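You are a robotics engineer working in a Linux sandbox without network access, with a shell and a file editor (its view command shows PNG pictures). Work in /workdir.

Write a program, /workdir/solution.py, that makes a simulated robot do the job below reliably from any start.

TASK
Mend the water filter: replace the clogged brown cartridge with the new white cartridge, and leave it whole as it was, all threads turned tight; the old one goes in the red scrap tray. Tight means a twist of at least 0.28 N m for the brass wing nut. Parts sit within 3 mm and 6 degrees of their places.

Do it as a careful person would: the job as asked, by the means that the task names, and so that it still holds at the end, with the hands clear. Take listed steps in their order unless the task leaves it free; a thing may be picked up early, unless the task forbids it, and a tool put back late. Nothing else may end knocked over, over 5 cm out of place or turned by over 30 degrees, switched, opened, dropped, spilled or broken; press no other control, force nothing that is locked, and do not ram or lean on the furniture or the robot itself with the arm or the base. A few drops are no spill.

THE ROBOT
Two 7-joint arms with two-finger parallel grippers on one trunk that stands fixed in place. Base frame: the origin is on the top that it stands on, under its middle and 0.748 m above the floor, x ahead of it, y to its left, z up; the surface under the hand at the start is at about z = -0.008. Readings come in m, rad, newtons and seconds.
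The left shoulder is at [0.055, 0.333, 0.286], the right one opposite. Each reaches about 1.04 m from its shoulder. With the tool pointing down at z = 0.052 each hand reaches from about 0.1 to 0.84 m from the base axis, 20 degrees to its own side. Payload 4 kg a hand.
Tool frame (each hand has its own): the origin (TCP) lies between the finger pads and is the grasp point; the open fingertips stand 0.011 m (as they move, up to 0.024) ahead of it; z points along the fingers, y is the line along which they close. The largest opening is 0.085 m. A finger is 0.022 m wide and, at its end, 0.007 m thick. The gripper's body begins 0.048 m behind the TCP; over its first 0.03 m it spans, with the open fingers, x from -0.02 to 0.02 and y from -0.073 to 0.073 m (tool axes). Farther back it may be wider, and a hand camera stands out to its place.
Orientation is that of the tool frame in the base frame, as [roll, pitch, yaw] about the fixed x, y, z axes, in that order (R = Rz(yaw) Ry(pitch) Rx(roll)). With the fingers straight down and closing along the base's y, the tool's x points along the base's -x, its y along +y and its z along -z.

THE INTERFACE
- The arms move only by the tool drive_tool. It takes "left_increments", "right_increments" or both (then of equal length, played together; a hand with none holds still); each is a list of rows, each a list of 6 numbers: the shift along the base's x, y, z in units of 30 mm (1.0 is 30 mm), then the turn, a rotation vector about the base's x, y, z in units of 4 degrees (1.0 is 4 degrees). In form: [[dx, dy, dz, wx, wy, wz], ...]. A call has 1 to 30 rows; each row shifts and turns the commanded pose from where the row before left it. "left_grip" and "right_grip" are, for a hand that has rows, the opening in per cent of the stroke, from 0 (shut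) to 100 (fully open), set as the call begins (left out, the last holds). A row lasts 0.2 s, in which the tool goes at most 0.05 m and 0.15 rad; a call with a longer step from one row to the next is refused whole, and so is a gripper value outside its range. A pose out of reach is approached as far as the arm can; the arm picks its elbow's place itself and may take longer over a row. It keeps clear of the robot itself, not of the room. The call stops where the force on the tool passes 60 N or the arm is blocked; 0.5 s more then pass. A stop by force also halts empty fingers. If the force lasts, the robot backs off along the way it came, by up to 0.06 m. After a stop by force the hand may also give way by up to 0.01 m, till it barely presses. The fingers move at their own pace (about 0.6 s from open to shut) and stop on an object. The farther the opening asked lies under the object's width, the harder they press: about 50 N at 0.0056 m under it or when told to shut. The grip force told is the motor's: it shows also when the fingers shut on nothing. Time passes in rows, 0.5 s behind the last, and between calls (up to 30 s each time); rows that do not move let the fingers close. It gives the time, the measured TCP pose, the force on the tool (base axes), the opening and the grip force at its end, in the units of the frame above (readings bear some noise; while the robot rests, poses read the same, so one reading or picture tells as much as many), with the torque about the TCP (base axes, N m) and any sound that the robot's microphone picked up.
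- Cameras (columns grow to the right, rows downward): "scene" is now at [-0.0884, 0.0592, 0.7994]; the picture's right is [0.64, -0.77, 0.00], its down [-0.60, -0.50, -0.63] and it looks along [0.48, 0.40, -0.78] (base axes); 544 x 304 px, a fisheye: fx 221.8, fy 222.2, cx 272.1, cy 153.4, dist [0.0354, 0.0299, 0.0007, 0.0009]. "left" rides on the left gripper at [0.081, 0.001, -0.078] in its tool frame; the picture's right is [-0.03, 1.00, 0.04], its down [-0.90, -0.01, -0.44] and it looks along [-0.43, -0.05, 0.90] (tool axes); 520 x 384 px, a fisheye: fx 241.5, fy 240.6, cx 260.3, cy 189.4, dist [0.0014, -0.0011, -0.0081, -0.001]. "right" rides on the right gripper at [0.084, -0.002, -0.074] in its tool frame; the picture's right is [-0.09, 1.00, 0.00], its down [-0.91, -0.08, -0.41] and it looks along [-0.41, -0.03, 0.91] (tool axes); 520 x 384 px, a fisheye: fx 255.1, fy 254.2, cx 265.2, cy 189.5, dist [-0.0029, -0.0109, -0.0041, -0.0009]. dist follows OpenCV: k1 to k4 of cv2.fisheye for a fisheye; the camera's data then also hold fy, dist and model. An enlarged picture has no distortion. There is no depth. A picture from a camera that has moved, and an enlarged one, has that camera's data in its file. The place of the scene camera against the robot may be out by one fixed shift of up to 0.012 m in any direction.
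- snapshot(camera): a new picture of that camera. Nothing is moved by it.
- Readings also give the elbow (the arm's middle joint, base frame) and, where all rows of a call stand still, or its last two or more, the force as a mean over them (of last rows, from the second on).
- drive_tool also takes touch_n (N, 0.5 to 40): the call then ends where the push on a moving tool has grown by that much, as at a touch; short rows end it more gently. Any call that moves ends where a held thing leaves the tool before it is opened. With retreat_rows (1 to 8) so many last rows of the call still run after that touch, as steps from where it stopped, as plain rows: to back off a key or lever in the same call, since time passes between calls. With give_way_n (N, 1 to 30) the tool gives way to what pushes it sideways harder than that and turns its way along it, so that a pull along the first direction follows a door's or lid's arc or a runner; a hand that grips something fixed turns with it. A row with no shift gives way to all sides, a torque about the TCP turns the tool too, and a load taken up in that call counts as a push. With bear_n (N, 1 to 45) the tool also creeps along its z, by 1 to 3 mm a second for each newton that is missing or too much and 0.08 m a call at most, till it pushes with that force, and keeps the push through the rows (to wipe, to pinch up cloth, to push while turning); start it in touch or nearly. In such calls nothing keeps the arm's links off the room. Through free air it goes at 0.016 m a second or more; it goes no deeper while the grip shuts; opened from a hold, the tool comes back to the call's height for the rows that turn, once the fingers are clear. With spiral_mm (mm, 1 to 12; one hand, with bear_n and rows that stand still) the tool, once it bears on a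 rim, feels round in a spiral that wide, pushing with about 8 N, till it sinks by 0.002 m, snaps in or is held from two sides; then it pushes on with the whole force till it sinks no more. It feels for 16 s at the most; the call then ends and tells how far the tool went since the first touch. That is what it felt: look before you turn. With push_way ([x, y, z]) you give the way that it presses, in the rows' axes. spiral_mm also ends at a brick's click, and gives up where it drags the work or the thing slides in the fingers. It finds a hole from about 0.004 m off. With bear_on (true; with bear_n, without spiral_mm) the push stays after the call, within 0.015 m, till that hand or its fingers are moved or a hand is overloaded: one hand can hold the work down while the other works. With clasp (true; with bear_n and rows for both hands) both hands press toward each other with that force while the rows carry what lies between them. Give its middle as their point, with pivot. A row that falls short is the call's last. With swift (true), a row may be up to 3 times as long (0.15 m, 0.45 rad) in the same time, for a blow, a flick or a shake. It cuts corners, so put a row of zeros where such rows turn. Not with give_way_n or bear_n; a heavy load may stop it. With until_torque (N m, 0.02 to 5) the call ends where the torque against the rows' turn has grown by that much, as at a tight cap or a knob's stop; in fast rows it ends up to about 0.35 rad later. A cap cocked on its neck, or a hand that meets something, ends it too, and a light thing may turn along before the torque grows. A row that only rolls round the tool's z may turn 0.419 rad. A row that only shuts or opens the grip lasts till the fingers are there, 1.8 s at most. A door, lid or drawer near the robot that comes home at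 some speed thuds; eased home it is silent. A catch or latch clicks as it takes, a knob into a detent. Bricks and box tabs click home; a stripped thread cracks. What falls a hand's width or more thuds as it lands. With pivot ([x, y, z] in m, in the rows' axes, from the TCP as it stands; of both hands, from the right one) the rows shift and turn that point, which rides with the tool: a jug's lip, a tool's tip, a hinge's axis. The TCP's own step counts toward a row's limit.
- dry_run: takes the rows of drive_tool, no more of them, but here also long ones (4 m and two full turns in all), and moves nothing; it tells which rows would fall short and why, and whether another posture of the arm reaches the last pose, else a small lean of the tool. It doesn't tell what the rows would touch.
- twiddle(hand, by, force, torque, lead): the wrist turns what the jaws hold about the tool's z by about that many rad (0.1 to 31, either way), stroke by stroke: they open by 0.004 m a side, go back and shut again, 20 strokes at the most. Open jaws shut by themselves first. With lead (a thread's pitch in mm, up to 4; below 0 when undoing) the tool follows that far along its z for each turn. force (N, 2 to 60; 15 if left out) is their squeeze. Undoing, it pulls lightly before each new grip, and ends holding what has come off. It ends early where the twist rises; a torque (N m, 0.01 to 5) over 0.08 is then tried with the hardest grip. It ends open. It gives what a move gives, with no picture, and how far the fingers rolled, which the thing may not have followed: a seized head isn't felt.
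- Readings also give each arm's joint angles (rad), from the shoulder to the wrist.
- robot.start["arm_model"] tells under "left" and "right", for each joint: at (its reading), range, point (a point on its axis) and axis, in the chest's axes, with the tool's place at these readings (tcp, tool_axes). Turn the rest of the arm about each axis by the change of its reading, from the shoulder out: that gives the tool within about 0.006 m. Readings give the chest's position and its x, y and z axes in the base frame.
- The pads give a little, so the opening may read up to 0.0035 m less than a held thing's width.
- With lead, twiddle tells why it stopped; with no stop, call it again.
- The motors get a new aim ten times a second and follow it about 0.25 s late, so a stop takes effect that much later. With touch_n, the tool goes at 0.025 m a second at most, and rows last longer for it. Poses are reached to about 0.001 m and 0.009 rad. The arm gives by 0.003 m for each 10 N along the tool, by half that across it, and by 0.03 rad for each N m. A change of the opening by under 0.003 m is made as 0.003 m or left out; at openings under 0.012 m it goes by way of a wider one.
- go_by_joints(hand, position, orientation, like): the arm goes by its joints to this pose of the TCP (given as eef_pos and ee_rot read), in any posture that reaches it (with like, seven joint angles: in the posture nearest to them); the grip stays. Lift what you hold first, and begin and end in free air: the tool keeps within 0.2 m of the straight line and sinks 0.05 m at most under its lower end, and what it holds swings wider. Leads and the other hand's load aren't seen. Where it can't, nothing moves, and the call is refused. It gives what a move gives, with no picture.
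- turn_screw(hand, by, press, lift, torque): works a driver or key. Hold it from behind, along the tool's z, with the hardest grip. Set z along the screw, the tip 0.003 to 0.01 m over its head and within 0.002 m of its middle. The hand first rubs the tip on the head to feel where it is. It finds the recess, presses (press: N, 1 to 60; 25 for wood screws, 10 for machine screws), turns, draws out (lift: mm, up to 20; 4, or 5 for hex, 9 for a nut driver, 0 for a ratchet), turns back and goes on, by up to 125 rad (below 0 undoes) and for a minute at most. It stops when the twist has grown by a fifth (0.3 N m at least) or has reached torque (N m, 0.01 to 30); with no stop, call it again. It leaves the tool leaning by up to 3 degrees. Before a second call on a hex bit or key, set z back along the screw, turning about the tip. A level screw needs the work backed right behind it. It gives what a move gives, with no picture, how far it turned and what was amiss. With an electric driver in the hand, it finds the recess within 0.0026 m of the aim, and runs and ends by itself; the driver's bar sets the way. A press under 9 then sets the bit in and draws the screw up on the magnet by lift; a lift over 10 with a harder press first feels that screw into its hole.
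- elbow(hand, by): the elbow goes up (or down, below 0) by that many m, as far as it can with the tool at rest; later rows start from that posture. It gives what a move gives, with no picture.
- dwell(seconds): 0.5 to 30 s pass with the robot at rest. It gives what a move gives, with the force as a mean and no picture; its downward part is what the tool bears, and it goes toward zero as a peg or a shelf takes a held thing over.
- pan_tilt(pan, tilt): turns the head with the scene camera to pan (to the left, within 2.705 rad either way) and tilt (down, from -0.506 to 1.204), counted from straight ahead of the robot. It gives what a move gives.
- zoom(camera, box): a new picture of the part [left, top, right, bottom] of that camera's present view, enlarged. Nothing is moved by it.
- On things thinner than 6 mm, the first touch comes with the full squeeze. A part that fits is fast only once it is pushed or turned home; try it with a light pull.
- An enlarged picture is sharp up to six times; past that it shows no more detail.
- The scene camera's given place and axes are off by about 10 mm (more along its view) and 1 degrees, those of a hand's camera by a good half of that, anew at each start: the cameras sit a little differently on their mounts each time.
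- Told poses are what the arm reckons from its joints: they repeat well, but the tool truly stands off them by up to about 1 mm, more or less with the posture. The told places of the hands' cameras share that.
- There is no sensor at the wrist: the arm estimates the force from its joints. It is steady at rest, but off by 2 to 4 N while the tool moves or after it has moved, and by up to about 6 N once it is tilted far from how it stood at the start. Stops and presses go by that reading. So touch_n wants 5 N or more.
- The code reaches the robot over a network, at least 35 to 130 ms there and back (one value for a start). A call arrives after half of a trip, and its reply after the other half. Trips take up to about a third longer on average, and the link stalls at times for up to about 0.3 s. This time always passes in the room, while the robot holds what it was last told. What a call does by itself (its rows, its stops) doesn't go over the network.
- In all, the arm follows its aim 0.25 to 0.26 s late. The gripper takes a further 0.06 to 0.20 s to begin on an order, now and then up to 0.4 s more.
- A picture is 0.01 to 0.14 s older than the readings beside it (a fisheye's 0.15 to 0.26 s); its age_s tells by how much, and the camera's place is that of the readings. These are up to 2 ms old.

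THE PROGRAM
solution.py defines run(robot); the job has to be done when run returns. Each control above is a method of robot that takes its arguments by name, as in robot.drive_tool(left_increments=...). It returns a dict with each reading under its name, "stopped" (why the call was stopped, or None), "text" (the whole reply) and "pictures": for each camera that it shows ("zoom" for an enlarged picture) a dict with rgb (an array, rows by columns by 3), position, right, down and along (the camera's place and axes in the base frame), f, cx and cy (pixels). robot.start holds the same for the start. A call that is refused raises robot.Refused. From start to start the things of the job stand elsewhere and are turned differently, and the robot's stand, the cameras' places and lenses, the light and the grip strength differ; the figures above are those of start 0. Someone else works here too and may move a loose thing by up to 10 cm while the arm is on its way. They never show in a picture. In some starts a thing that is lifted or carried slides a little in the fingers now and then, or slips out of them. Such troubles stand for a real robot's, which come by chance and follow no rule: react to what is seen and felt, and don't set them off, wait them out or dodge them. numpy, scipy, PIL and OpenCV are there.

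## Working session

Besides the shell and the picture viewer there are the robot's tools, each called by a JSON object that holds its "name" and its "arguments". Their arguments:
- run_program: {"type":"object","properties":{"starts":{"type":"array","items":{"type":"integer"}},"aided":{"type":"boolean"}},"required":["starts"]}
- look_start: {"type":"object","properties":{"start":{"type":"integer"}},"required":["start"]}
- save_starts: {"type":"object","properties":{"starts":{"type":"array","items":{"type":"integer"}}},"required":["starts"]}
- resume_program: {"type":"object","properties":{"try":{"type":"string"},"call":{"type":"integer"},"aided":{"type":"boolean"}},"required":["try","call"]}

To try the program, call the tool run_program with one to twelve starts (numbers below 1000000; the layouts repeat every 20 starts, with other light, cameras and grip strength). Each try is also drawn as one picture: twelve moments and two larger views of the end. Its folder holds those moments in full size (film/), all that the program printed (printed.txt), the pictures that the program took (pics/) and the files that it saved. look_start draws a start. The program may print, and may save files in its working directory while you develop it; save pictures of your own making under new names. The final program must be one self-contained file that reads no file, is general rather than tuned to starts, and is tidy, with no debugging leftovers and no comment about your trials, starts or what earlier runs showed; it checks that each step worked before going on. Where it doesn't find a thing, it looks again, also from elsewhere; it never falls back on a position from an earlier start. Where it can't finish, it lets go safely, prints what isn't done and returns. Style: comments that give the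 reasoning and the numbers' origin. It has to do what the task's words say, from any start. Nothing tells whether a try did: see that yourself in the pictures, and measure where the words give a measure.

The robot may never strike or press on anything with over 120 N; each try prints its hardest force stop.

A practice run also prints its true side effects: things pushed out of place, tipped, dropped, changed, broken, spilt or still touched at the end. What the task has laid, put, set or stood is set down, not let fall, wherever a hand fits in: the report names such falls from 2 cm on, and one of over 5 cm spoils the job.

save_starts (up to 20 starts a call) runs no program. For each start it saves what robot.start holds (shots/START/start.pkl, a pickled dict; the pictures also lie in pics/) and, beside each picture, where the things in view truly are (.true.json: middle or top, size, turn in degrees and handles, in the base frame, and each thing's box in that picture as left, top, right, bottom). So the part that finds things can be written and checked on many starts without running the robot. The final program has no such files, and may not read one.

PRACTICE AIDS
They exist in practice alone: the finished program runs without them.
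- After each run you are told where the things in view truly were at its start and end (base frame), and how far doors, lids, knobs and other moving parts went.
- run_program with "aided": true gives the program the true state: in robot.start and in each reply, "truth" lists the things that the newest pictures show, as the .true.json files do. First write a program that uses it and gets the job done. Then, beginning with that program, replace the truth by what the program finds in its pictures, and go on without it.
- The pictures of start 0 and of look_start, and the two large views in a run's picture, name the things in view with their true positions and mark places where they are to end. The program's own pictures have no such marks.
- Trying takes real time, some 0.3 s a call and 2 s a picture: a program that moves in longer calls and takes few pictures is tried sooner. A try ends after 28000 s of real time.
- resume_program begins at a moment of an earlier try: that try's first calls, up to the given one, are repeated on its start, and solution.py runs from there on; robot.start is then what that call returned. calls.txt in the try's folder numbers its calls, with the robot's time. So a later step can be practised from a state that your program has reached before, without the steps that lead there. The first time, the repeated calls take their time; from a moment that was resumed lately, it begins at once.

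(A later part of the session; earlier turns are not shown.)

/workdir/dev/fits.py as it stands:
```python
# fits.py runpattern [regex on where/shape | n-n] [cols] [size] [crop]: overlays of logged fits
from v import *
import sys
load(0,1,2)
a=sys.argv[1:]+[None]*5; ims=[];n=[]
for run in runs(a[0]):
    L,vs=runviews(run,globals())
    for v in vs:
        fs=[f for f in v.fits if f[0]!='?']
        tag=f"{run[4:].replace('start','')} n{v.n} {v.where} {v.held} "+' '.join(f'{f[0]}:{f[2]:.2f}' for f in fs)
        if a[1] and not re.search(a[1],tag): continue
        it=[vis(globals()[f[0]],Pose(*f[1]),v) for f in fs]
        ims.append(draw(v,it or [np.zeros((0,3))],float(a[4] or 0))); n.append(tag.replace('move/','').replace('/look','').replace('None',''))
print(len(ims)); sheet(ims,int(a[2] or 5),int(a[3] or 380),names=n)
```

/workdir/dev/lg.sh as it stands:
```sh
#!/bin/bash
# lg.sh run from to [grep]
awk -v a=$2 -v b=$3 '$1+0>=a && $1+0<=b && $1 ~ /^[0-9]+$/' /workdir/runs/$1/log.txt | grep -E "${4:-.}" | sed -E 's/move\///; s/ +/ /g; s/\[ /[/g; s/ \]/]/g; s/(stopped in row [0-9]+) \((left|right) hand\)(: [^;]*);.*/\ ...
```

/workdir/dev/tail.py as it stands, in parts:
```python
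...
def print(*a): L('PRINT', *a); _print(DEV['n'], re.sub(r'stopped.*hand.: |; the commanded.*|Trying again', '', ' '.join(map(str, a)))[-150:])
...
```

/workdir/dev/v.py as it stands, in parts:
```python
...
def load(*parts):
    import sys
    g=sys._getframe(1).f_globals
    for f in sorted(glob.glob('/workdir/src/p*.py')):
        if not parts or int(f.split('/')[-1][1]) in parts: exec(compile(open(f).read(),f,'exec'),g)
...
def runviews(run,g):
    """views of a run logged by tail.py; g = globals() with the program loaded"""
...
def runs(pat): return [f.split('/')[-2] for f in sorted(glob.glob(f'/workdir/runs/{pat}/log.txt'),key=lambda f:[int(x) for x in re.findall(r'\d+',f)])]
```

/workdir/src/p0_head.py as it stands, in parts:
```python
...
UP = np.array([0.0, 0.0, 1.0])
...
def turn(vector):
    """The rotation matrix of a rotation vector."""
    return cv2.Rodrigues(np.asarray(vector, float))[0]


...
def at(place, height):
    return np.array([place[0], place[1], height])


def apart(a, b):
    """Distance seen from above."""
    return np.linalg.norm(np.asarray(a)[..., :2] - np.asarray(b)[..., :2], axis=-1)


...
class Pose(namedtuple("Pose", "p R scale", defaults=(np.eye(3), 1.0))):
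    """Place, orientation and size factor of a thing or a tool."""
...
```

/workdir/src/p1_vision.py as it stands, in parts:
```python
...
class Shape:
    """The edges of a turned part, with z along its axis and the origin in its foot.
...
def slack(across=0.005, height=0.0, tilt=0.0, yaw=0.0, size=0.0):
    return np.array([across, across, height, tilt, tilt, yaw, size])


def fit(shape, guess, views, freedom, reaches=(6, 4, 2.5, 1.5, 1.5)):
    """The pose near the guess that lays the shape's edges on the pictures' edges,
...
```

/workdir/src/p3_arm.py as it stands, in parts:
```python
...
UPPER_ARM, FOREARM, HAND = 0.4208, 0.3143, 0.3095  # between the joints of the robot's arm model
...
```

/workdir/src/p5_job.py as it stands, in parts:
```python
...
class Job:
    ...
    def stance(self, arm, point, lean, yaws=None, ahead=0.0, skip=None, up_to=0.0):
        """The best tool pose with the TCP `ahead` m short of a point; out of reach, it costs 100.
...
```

View /workdir/pics/m.png

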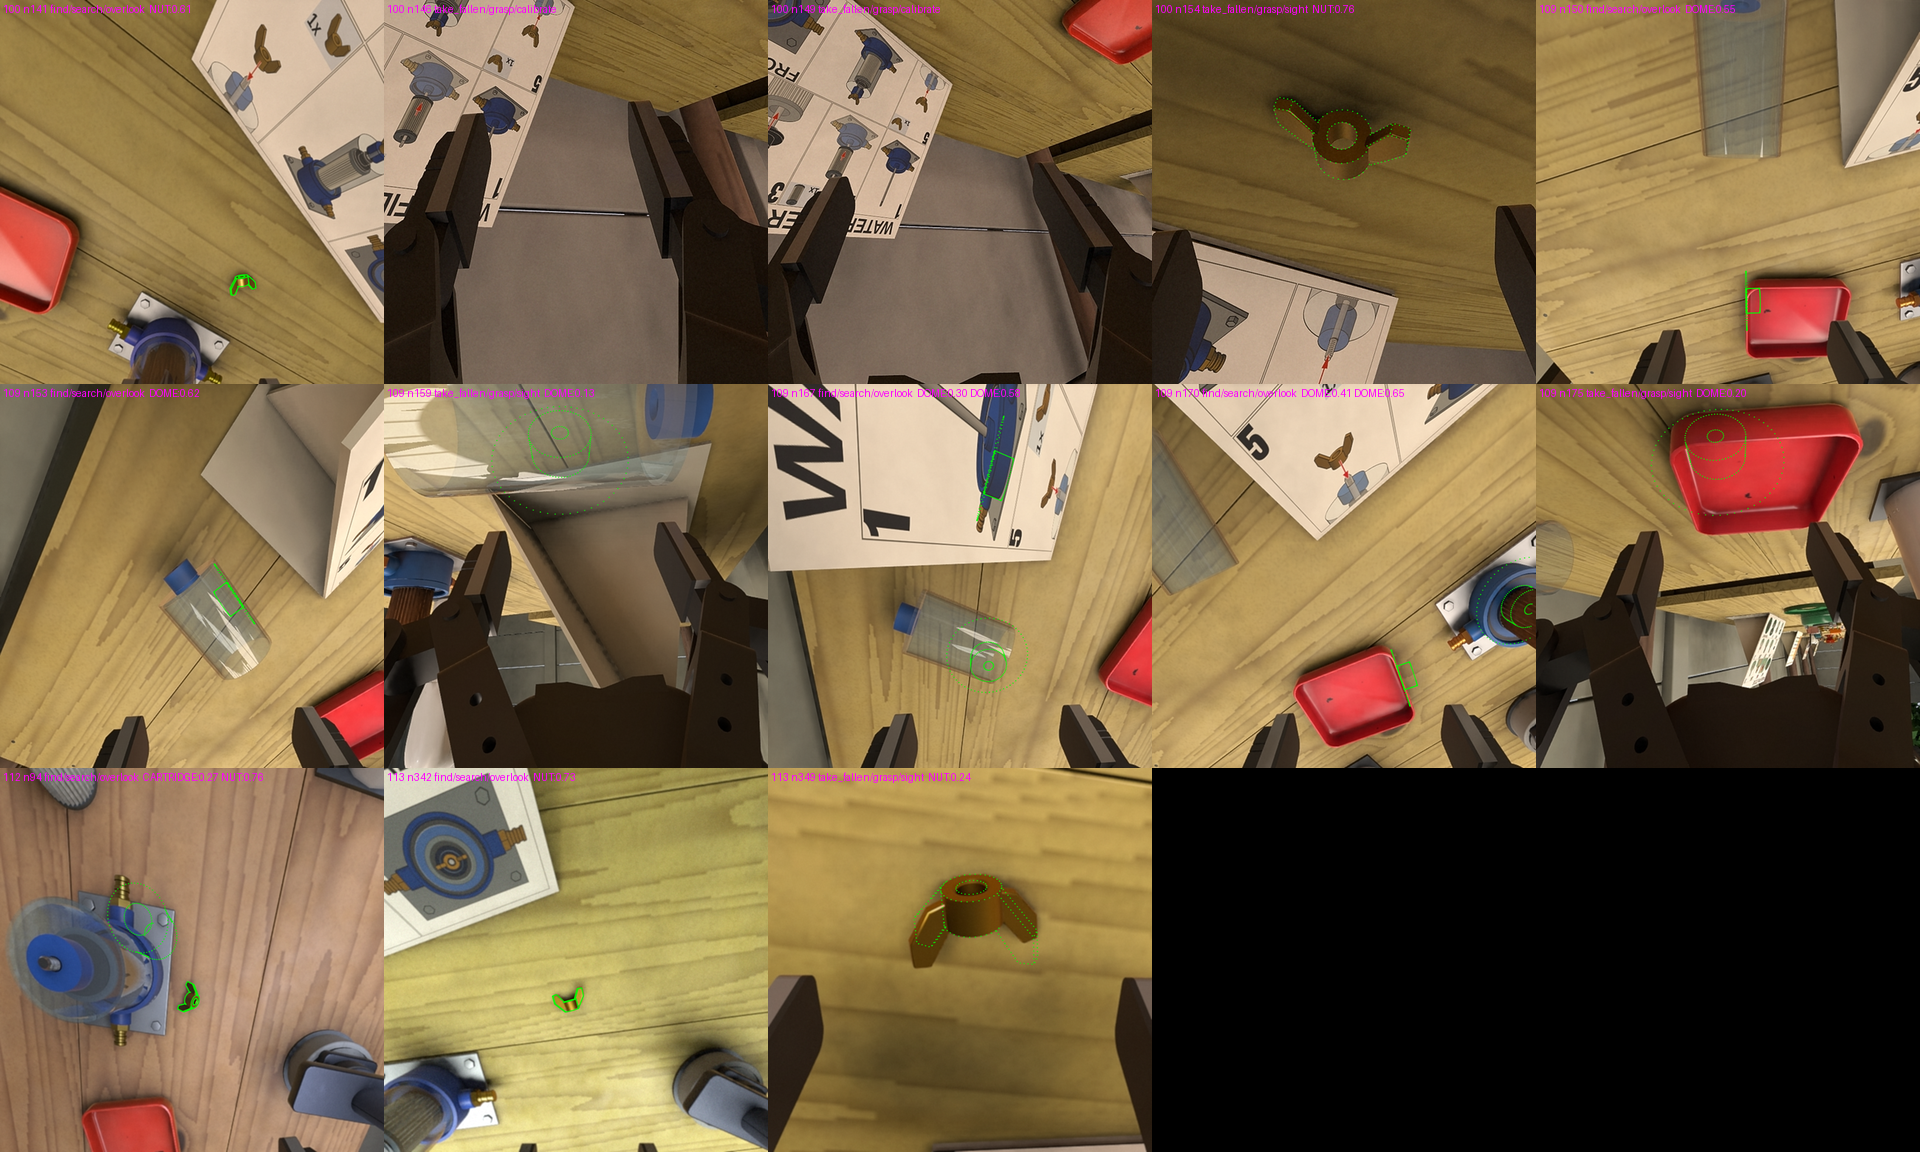

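```bash
cd /workdir && Q=1 dev/lg.sh 019_start100 161 166 | cut -c1-150;  Q=1 dev/lg.sh 019_start100 189 202 'swing|move|MOVED' | cut -c1-150; echo; Q=1 dev/lg.sh 019_start100 305 380 'swing|FIT find|PRINT|MOVED|close_on|left the|reach|REF' | sed -E 's/ F \[[^]]*\] T [^ ]*//' | cut -c1-150; grep -E "^ (364|373|377) " runs/019_start100/log.txt | grep -o "(row.*" | cut -c1-120
```

```text
161 set_down/search/overlook/travel/rise/move r [401.6 106.5 239.] F [-2 -1 1] T 0.07 w 36.4 q [1.2 0.6 -0. 1.4 0.6 1.1 1.4] held[-2 0 21] tilt90 yaw8
162 set_down/search/overlook/travel/swing/swing r [354.8 -4.2 255.5] F [-1 0 0] T -0.06 w 36.4 q [0.7 0.4 0. 1.6 -0.3 1.2 1.8] held[-3 0 22] tilt45 ya
163 set_down/search/overlook/travel/swing/swing r [293.4 -106.9 273.4] F [-1 -1 1] T -0.16 w 36.4 q [-0.1 0.3 -0. 2.3 -1. 1.3 2.6] held[-3 0 22] tilt1
164 set_down/search/overlook/look r [293.5 -107. 273.1] F [-1 -1 2] T -0.15 w 36.4 q [-0.1 0.3 -0. 2.3 -1. 1.3 2.6] held[-2 0 22] tilt1 yaw72 
165 REFUSED go_by_joints it found no way there; nothing moved
166 set_down/bring/travel/swing/move r [284.4 -59.9 265.2] F [-2 0 3] T -0.24 w 36.4 q [-0.3 0.2 -0.4 2.5 -1.4 1. 2.6] held[-3 0 21] tilt1 yaw72 right
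166 PRINT Trying again: the right arm fell short
189 recover/rise/move r [284.4 -59.3 284.1] F [-2 -1 3] T -0.24 w 50.0 q [-0.3 0.1 -0.4 2.5 -1.4 1. 2.5] 
190 find/search/overlook/travel/swing r [247.3 -46.6 273.1] F [0 0 1] T -0.01 w 50.0 q [0.9 0.1 -0.1 1.8 0. 1.2 -1.3] 
191 find/search/overlook/look r [247.3 -46.6 273.] F [0 0 1] T -0.02 w 50.0 q [0.9 0.1 -0.1 1.8 0. 1.2 -1.3] 
193 take/grasp/travel/swing r [286.8 -44.9 256.2] F [-1 0 -1] T 0.01 w 50.0 q [0.9 0.2 -0. 1.8 0. 1.1 -1.5] 
194 take/grasp/grip r [286.5 -45. 256.5] F [-1 0 -1] T 0.02 w 50.0 q [0.9 0.2 -0. 1.8 0. 1.1 -1.5] 
195 take/grasp/lower/move r [286.4 -45. 109.2] F [0 1 0] T 0.06 w 50.0 q [0.9 0.4 -0. 2.1 0. 0.6 -1.5] 
196 take/grasp/lower/move r [286.7 -44.9 50.4] F [-1 1 1] T 0.02 w 50.0 q [0.9 0.6 -0. 2.1 0. 0.5 -1.5] 
197 take/grasp/sight/look r [286.8 -44.7 50.8] F [-1 1 1] T 0.04 w 50.0 q [0.9 0.6 -0. 2.1 0. 0.5 -1.5] 
199 take/grasp/move r [288.3 -44.7 50.9] F [0 1 1] T -0.02 w 50.0 q [0.9 0.6 -0. 2.1 0. 0.5 -1.5] 
200 take/grasp/lower/move r [287.7 -44.5 21.3] F [-1 1 2] T -0.11 w 50.0 q [0.9 0.6 -0. 2.1 0. 0.4 -1.5] 
201 MOVED leaflet [0.499, -0.083, 0.119] -> [0.509, -0.088, 0.119] tilt 0
201 take/grasp/close_on/grip r [287.1 -45.5 21.3] F [-3 0 4] T 0.06 w 15.6 q [0.9 0.6 -0. 2.1 0. 0.4 -1.5] 
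202 take/grasp/move r [288.1 -45.1 50.7] F [0 0 0] T -0.06 w 15.6 q [0.9 0.6 -0. 2.1 0. 0.5 -1.5] held[0 0 18] tilt2 yaw24 

305 find/search/overlook/use/raise_arm/swing l [384.9 562.6 785.9] w 85.2 q [-0.6 0.1 0.1 0.4 -0. 1.9 0.] 
306 find/search/overlook/travel/swing r [109.6 202. 272.4] w 49.6 q [1.5 0.6 -0. 1.2 0. 1.4 -0.4] 
308 FIT find/spot CARTRIDGE [130.3 239.5 -7.1] tilt 0.0 s 0.977 share 0.84
309 take/grasp/travel/swing/swing r [119.8 221.3 264.3] w 49.6 q [1.4 0.4 0. 1.6 -0.3 0.8 0.6] 
310 take/grasp/travel/swing/swing/swing r [125.4 230.4 260.2] w 49.6 q [1.2 0.4 -0. 1.6 -0.7 0.9 1.5] 
311 take/grasp/travel/swing/swing/swing r [130.2 239.1 256.1] w 49.6 q [1. 0.7 -0.1 1.4 -0.8 1.2 1.9] 
318 take/grasp/close_on/grip r [131. 240.1 68.5] w 52.4 q [1. 1. -0.1 1.5 -0.9 0.9 2.3] 
321 fit_on/bring/travel/swing r [340.7 240.3 289.1] w 0.0 q [0.7 0.8 -0. 1.1 -0.8 1.4 1.8] held[-117 3 267] tilt90 yaw51 heard: thud stopped (right ha
321 PRINT Trying again: stopped (right hand): the held thing left the tool; the commanded pose is now the measured one
324 find/search/overlook/travel/swing/swing r [329.5 223.1 281.] w 84.8 q [1. 0.5 -0. 1.3 -0.3 1. 0.8] 
325 find/search/overlook/travel/swing/swing r [318.1 206.2 272.8] w 84.8 q [1.1 0.7 0. 0.9 -0. 1.5 0.] 
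327 FIT find/spot CARTRIDGE [253.9 274.7 19.1] tilt 90.0 s 0.977 share 0.91
328 take_fallen/grasp/travel/swing r [248.9 337.9 190.5] w 84.8 q [1.3 1.1 -0.1 0.3 0.1 1.7 0.3] 
337 take_fallen/grasp/close_on/grip r [250.2 339.7 31.8] w 52.8 q [1.3 1.2 -0. 0.6 0. 1.3 0.3] 
340 set_down/search/overlook/travel/swing r [224.3 280.1 246.6] w 0.0 q [1.3 0.8 -0. 0.8 0. 1.5 0.2] held[-59 26 202] tilt41 yaw-8 heard: thud stopped
340 PRINT Trying again: stopped (right hand): the held thing left the tool; the commanded pose is now the measured one
344 find/search/overlook/travel/swing r [214.2 241.4 273.1] w 85.2 q [1.3 0.7 0. 0.9 -0. 1.5 0.] 
346 FIT find/spot CARTRIDGE [244.5 230.4 20.4] tilt 90.0 s 0.977 share 0.87
347 take_fallen/grasp/travel/swing/swing r [244.9 203.7 265.1] w 85.2 q [1.1 0.8 0. 0.9 -0.2 1.6 -1.] 
348 take_fallen/grasp/travel/swing/swing/swing r [257.9 184.9 260.2] w 85.2 q [1. 0.6 0. 1.2 -0.4 1.3 -1.4] 
349 take_fallen/grasp/travel/swing/swing/swing r [270.6 165.9 256.4] w 85.2 q [0.9 0.4 0. 1.7 -0.6 0.9 -1.7] 
359 MOVED white cartridge [0.261, 0.189, 0.019] -> [0.265, 0.19, 0.019] tilt 90
359 take_fallen/grasp/close_on/grip r [275.2 166.2 35.6] w 53.2 q [0.7 0.8 -0.3 1.9 -0.9 0.3 -1.2] 
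362 set_down/search/overlook/travel/swing/swing r [113.8 188.1 287.7] w 53.2 q [1.6 0.6 0. 1.1 0.2 1.6 -2.1] held[-14 0 28] tilt45 yaw-44 
362 REFUSED go_by_joints it found no way there; nothing moved
362 REFUSED go_by_joints it found no way there; nothing moved
362 REFUSED go_by_joints it found no way there; nothing moved
363 set_down/search/overlook/travel/swing/swing/swing/move r [36.7 180.8 287.9] w 53.2 q [1.8 0.7 -0.3 1.1 0.7 1.8 -2.2] held[-14 1 28] tilt22 yaw-37 
363 REFUSED go_by_joints it found no way there; nothing moved
363 REFUSED go_by_joints it found no way there; nothing moved
364 set_down/search/overlook/travel/swing/swing/swing/move r [8.9 174.6 288.6] w 53.2 q [1.7 0.9 -0.8 1.1 1.1 2. -2.4] held[-14 0 28] tilt14 yaw-35 ri
364 PRINT Trying again: the right arm fell short
365 REFUSED go_by_joints it found no way there; nothing moved
365 REFUSED go_by_joints it found no way there; nothing moved
365 REFUSED go_by_joints it found no way there; nothing moved
365 REFUSED go_by_joints it found no way there; nothing moved
366 set_down/search/overlook/travel/swing/swing/swing/move r [9. 174.6 288.2] w 53.2 q [1.7 0.9 -0.8 1.1 1.1 2. -2.4] held[-14 1 28] tilt14 yaw-35 
366 REFUSED go_by_joints it found no way there; nothing moved
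366 REFUSED go_by_joints it found no way there; nothing moved
367 set_down/search/overlook/travel/swing/swing/swing/move r [9. 174.6 288.2] w 53.2 q [1.7 0.9 -0.8 1.1 1.1 2. -2.4] held[-14 1 28] tilt14 yaw-35 
367 REFUSED go_by_joints it found no way there; nothing moved
367 REFUSED go_by_joints it found no way there; nothing moved
367 REFUSED go_by_joints it found no way there; nothing moved
368 set_down/search/overlook/travel/swing/swing/swing/move r [9. 174.6 288.2] w 53.2 q [1.7 0.9 -0.8 1.1 1.1 2. -2.4] held[-14 1 28] tilt14 yaw-35 
368 REFUSED go_by_joints it found no way there; nothing moved
368 REFUSED go_by_joints it found no way there; nothing moved
369 set_down/search/overlook/travel/swing/swing/swing/move r [9. 174.6 288.2] w 53.2 q [1.7 0.9 -0.8 1.1 1.1 2. -2.4] held[-14 1 28] tilt14 yaw-35 
371 REFUSED go_by_joints it found no way there; nothing moved
372 set_down/bring/travel/swing/swing/swing/move r [61.9 190.6 287.8] w 53.2 q [1.3 0.7 -1.1 1.7 1.3 1.6 -2.2] held[-14 1 28] tilt14 yaw-35 
372 REFUSED go_by_joints it found no way there; nothing moved
373 set_down/bring/travel/swing/swing/swing/move r [62.7 191.2 287.7] w 53.2 q [1.3 0.7 -1.1 1.7 1.3 1.6 -2.2] held[-14 0 28] tilt14 yaw-34 right hand
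373 PRINT Trying again: the right arm fell short
374 REFUSED go_by_joints it found no way there; nothing moved
374 REFUSED go_by_joints it found no way there; nothing moved
375 set_down/search/overlook/travel/swing/swing/swing/move r [33.8 186.7 287.9] w 53.2 q [1.5 0.8 -1. 1.4 1.2 1.8 -2.3] held[-14 1 28] tilt14 yaw-35 
375 REFUSED go_by_joints it found no way there; nothing moved
375 REFUSED go_by_joints it found no way there; nothing moved
376 set_down/search/overlook/travel/swing/swing/swing/move r [6.5 180.6 288.3] w 53.2 q [1.7 0.9 -0.8 1.1 1.1 2. -2.4] held[-14 0 29] tilt14 yaw-34 
376 REFUSED go_by_joints it found no way there; nothing moved
376 REFUSED go_by_joints it found no way there; nothing moved
377 set_down/search/overlook/travel/swing/swing/swing/move r [2.6 178.8 287.3] w 53.2 q [1.8 0.9 -0.7 1. 1.1 2. -2.4] held[-13 0 28] tilt14 yaw-35 rig
377 PRINT Trying again: the right arm fell short
378 REFUSED go_by_joints it found no way there; nothing moved
378 REFUSED go_by_joints it found no way there; nothing moved
378 REFUSED go_by_joints it found no way there; nothing moved
378 REFUSED go_by_joints it found no way there; nothing moved
379 set_down/search/overlook/travel/swing/swing/swing/move r [2.6 178.7 287.4] w 53.2 q [1.8 0.9 -0.7 1. 1.1 2. -2.4] held[-14 0 28] tilt14 yaw-35 rig
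379 PRINT Trying again: the right arm fell short
380 REFUSED go_by_joints it found no way there; nothing moved
380 REFUSED go_by_joints it found no way there; nothing moved
380 REFUSED go_by_joints it found no way there; nothing moved
380 REFUSED go_by_joints it found no way there; nothing moved
(row 2: the arm would meet the robot's body; short by 0.009 m and 0.07 rad) 
(row 1: the arm would meet the robot's body; short by 0.011 m and 0.122 rad) 
(row 1: the arm would meet the robot's body; short by 0.004 m and 0.052 rad) 
```

```bash
cd /workdir && dev/lg.sh 019_start104 146 168 'FIT|PRINT|close_on|left the|recover' | sed -E 's/ F \[[^]]*\] T [^ ]*//' | cut -c1-150; cd dev; python fits.py '019_start1*' '^(104 n1(5[0-9]|6[0-9])|100 n3(2[2-9]|[34][0-9]|5[0-9])) ' 4 400
```

```text
147 take/grasp/close_on/grip l [335.8 176. 168.9] w 30.7 
149 set_down/search/overlook/travel/rise/move l [335.2 175.8 204.4] w 0.0 held[-2 0 101] tilt4 yaw71 stopped in row 1: the held thing left the tool
149 PRINT Trying again: stopped in row 1: the held thing left the tool
150 recover l [335.2 175.7 204.4] w 0.0 held[-2 0 101] tilt4 yaw71 
151 recover/grip l [335.2 175.7 204.4] w 65.3 
152 recover/rise/move l [335. 175.6 246.9] w 65.3 
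157 FIT grasp/sight DOME [336.2 175.5 40.8] tilt 0.0 s 0.913 share 0.54
157 PRINT Trying again: the dome is not where it should be
158 recover l [335.6 175.3 195.5] w 65.3 
159 recover/grip l [335.6 175.3 195.5] w 65.3 
160 recover/rise/move l [335.7 175.8 247.8] w 65.3 
165 FIT grasp/sight DOME [336.1 175.5 40.4] tilt 0.0 s 0.913 share 0.58
168 take/grasp/close_on/grip l [336. 175.3 173.1] w 30.7 
6
```

View /workdir/pics/m.png

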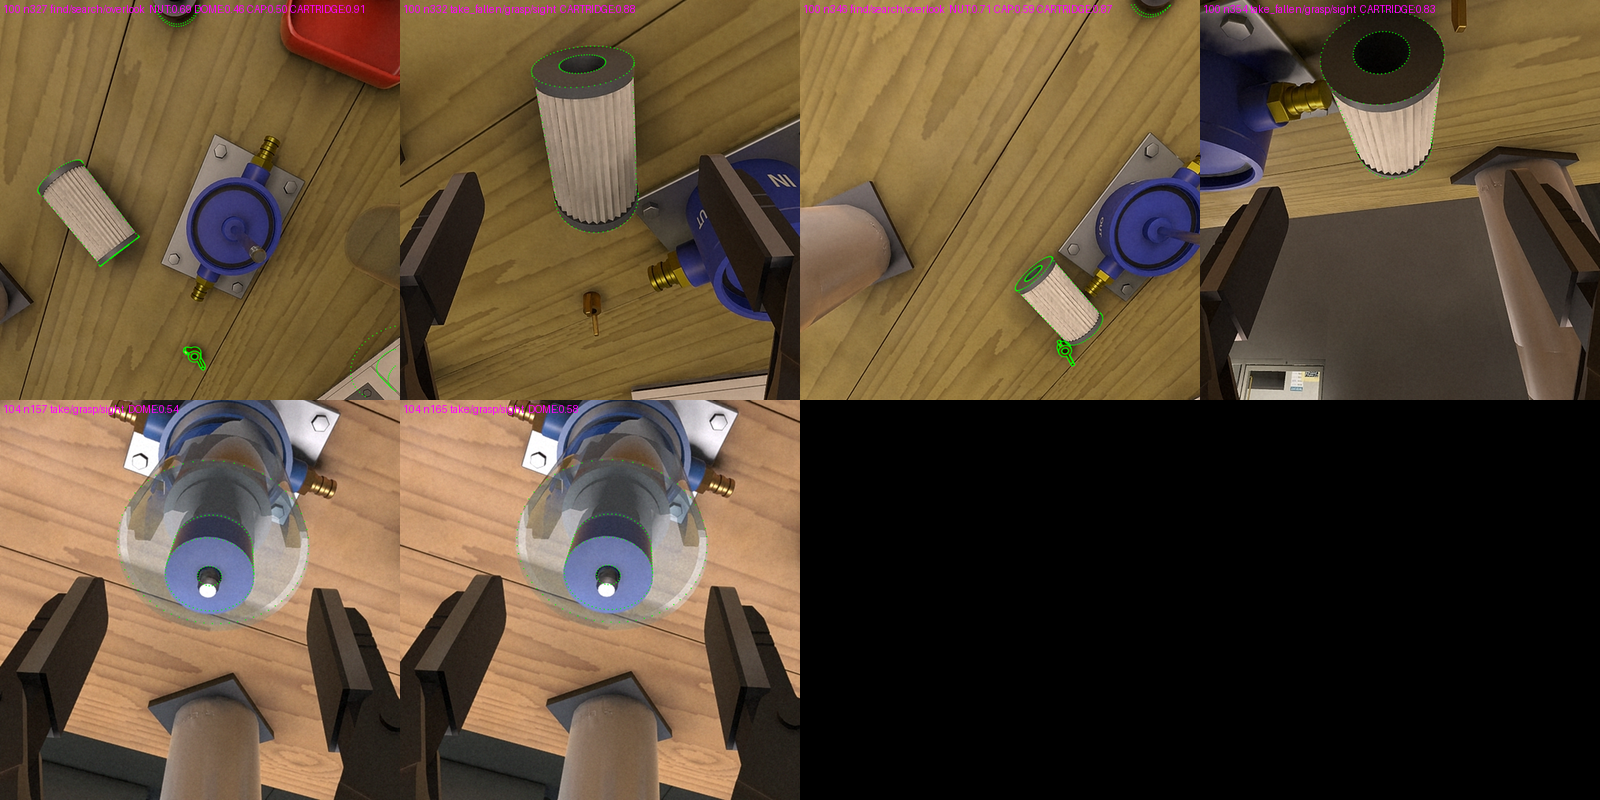

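```bash
cd /workdir
cat > dev/dome1.py <<'E'
from v import *
import sys,time,collections
load(0,1,2,3,4)
FULL=Shape([(40.3,0,117),(17,117,135)],[(17,135),(4.6,135),(17,117),(40.6,117),(40.3,0)])
res=collections.defaultdict(list)
for run in runs('01[79]_*'):
    L,vs=runviews(run,globals())
    for v in vs:
        for name,pose,share,guess in v.fits:
            if name!='DOME' or share<.7 or 'check_hold' in v.where and run>'018': continue
            pose=Pose(*pose); p,s=fit(FULL,pose,[v],slack(.005,.003),(4,2.5,1.5,1.5))
            res[(v.where.split('/')[-2],bool(apart(pose.p,L['base'][0])<.02))].append((share,s,np.linalg.norm(p.p-pose.p)*1000))
        v._rgb=None
for k,r in res.items():
    r=np.array(r); print(k,len(r),np.percentile(r[:,0],[0,50]).round(2),np.percentile(r[:,1],[0,10,50]).round(2),r[:,2].max().round(1))
E
cd dev && python dome1.py; python - <<'E'
import pickle,numpy as np
from v import *
load(0,1,2,3)
S=pickle.load(open('/workdir/shots/0/start.pkl','rb'))
for side in ('left','right'):
    m=S['arm_model'][side]; sense=np.sign(m['axis'][0][2]); sh=S['chest position']+at(m['point'][0],m['point'][1][2])
    def fk(q):
        pose=Pose(sh,turn(2*sense*q[0]*UP)); pts=[]
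        for roll,bend,length in zip(q[0::2],q[1::2],(UPPER_ARM,FOREARM,HAND)):
            R=pose.R@turn(-sense*roll*UP)@turn([0,bend,0]); pose=Pose(pose.p+length*R[:,2],R); pts.append(pose.p)
        return Pose(pose.p,pose.R@turn(-sense*q[6]*UP)*[-1,-1,1]),pts
    q=S[side+'_joint angles']; p,_=fk(q); print(side,p.p,S[side+'_eef_pos'],Rotation.from_matrix(p.R).as_euler('xyz'),m['range'])
for q in ([2.4,-.1,-.1,2.2,.6,.9,-1.5],[1.7,.9,-.8,1.1,1.1,2,-2.4],[1.3,.7,-1.1,1.7,1.3,1.6,-2.2],[2,.8,1.4,1,-.3,1.5,-3.1],[1.3,.7,0,1,-.2,1.3,.9],[1.6,.6,0,1.1,.2,1.6,-2.1]): print(q,np.round(fk(q)[1],2).tolist())
E
```

```text
('sight', True) 32 [0.73 0.84] [0.7  0.74 0.81] 0.5
('check_hold', False) 11 [0.75 0.84] [0.73 0.78 0.82] 0.6
('sight', False) 34 [0.82 0.88] [0.75 0.8  0.85] 0.3
('overlook', False) 30 [0.7  0.92] [0.61 0.71 0.92] 8.9
('check_hold', True) 14 [0.75 0.82] [0.69 0.73 0.8 ] 0.7
left [0.3249 0.445  0.4285] [0.3204, 0.4392, 0.4276] [ 3.1407  0.0019 -3.1409] [[-3.05433, 3.05433], [-2.19911, 2.19911], [-3.05433, 3.05433], [0.03491, 2.53073], [-3.05433, 3.05433], [-2.04204, 2.04204], [-3.05433, 3.05433]]
right [0.375  0.0364 0.3455] [0.3742, 0.0377, 0.3453] [-3.1414 -0.0003  3.1411] [[-3.05433, 3.05433], [-2.19911, 2.19911], [-3.05433, 3.05433], [0.03491, 2.53073], [-3.05433, 3.05433], [-2.04204, 2.04204], [-3.05433, 3.05433]]
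[2.4, -0.1, -0.1, 2.2, 0.6, 0.9, -1.5] [[0.09, -0.36, 0.7], [-0.13, -0.19, 0.55], [-0.09, -0.04, 0.28]]
[1.7, 0.9, -0.8, 1.1, 1.1, 2, -2.4] [[0.02, -0.0, 0.55], [-0.21, 0.2, 0.48], [0.01, 0.18, 0.27]]
[1.3, 0.7, -1.1, 1.7, 1.3, 1.6, -2.2] [[0.13, -0.07, 0.61], [-0.11, 0.08, 0.49], [0.07, 0.18, 0.26]]
[2, 0.8, 1.4, 1, -0.3, 1.5, -3.1] [[-0.07, -0.06, 0.58], [0.11, 0.19, 0.67], [0.29, 0.18, 0.41]]
[1.3, 0.7, 0, 1, -0.2, 1.3, 0.9] [[0.13, -0.07, 0.61], [0.22, 0.23, 0.57], [0.17, 0.29, 0.27]]
[1.6, 0.6, 0, 1.1, 0.2, 1.6, -2.1] [[0.05, -0.09, 0.63], [0.04, 0.22, 0.59], [0.11, 0.17, 0.29]]
```

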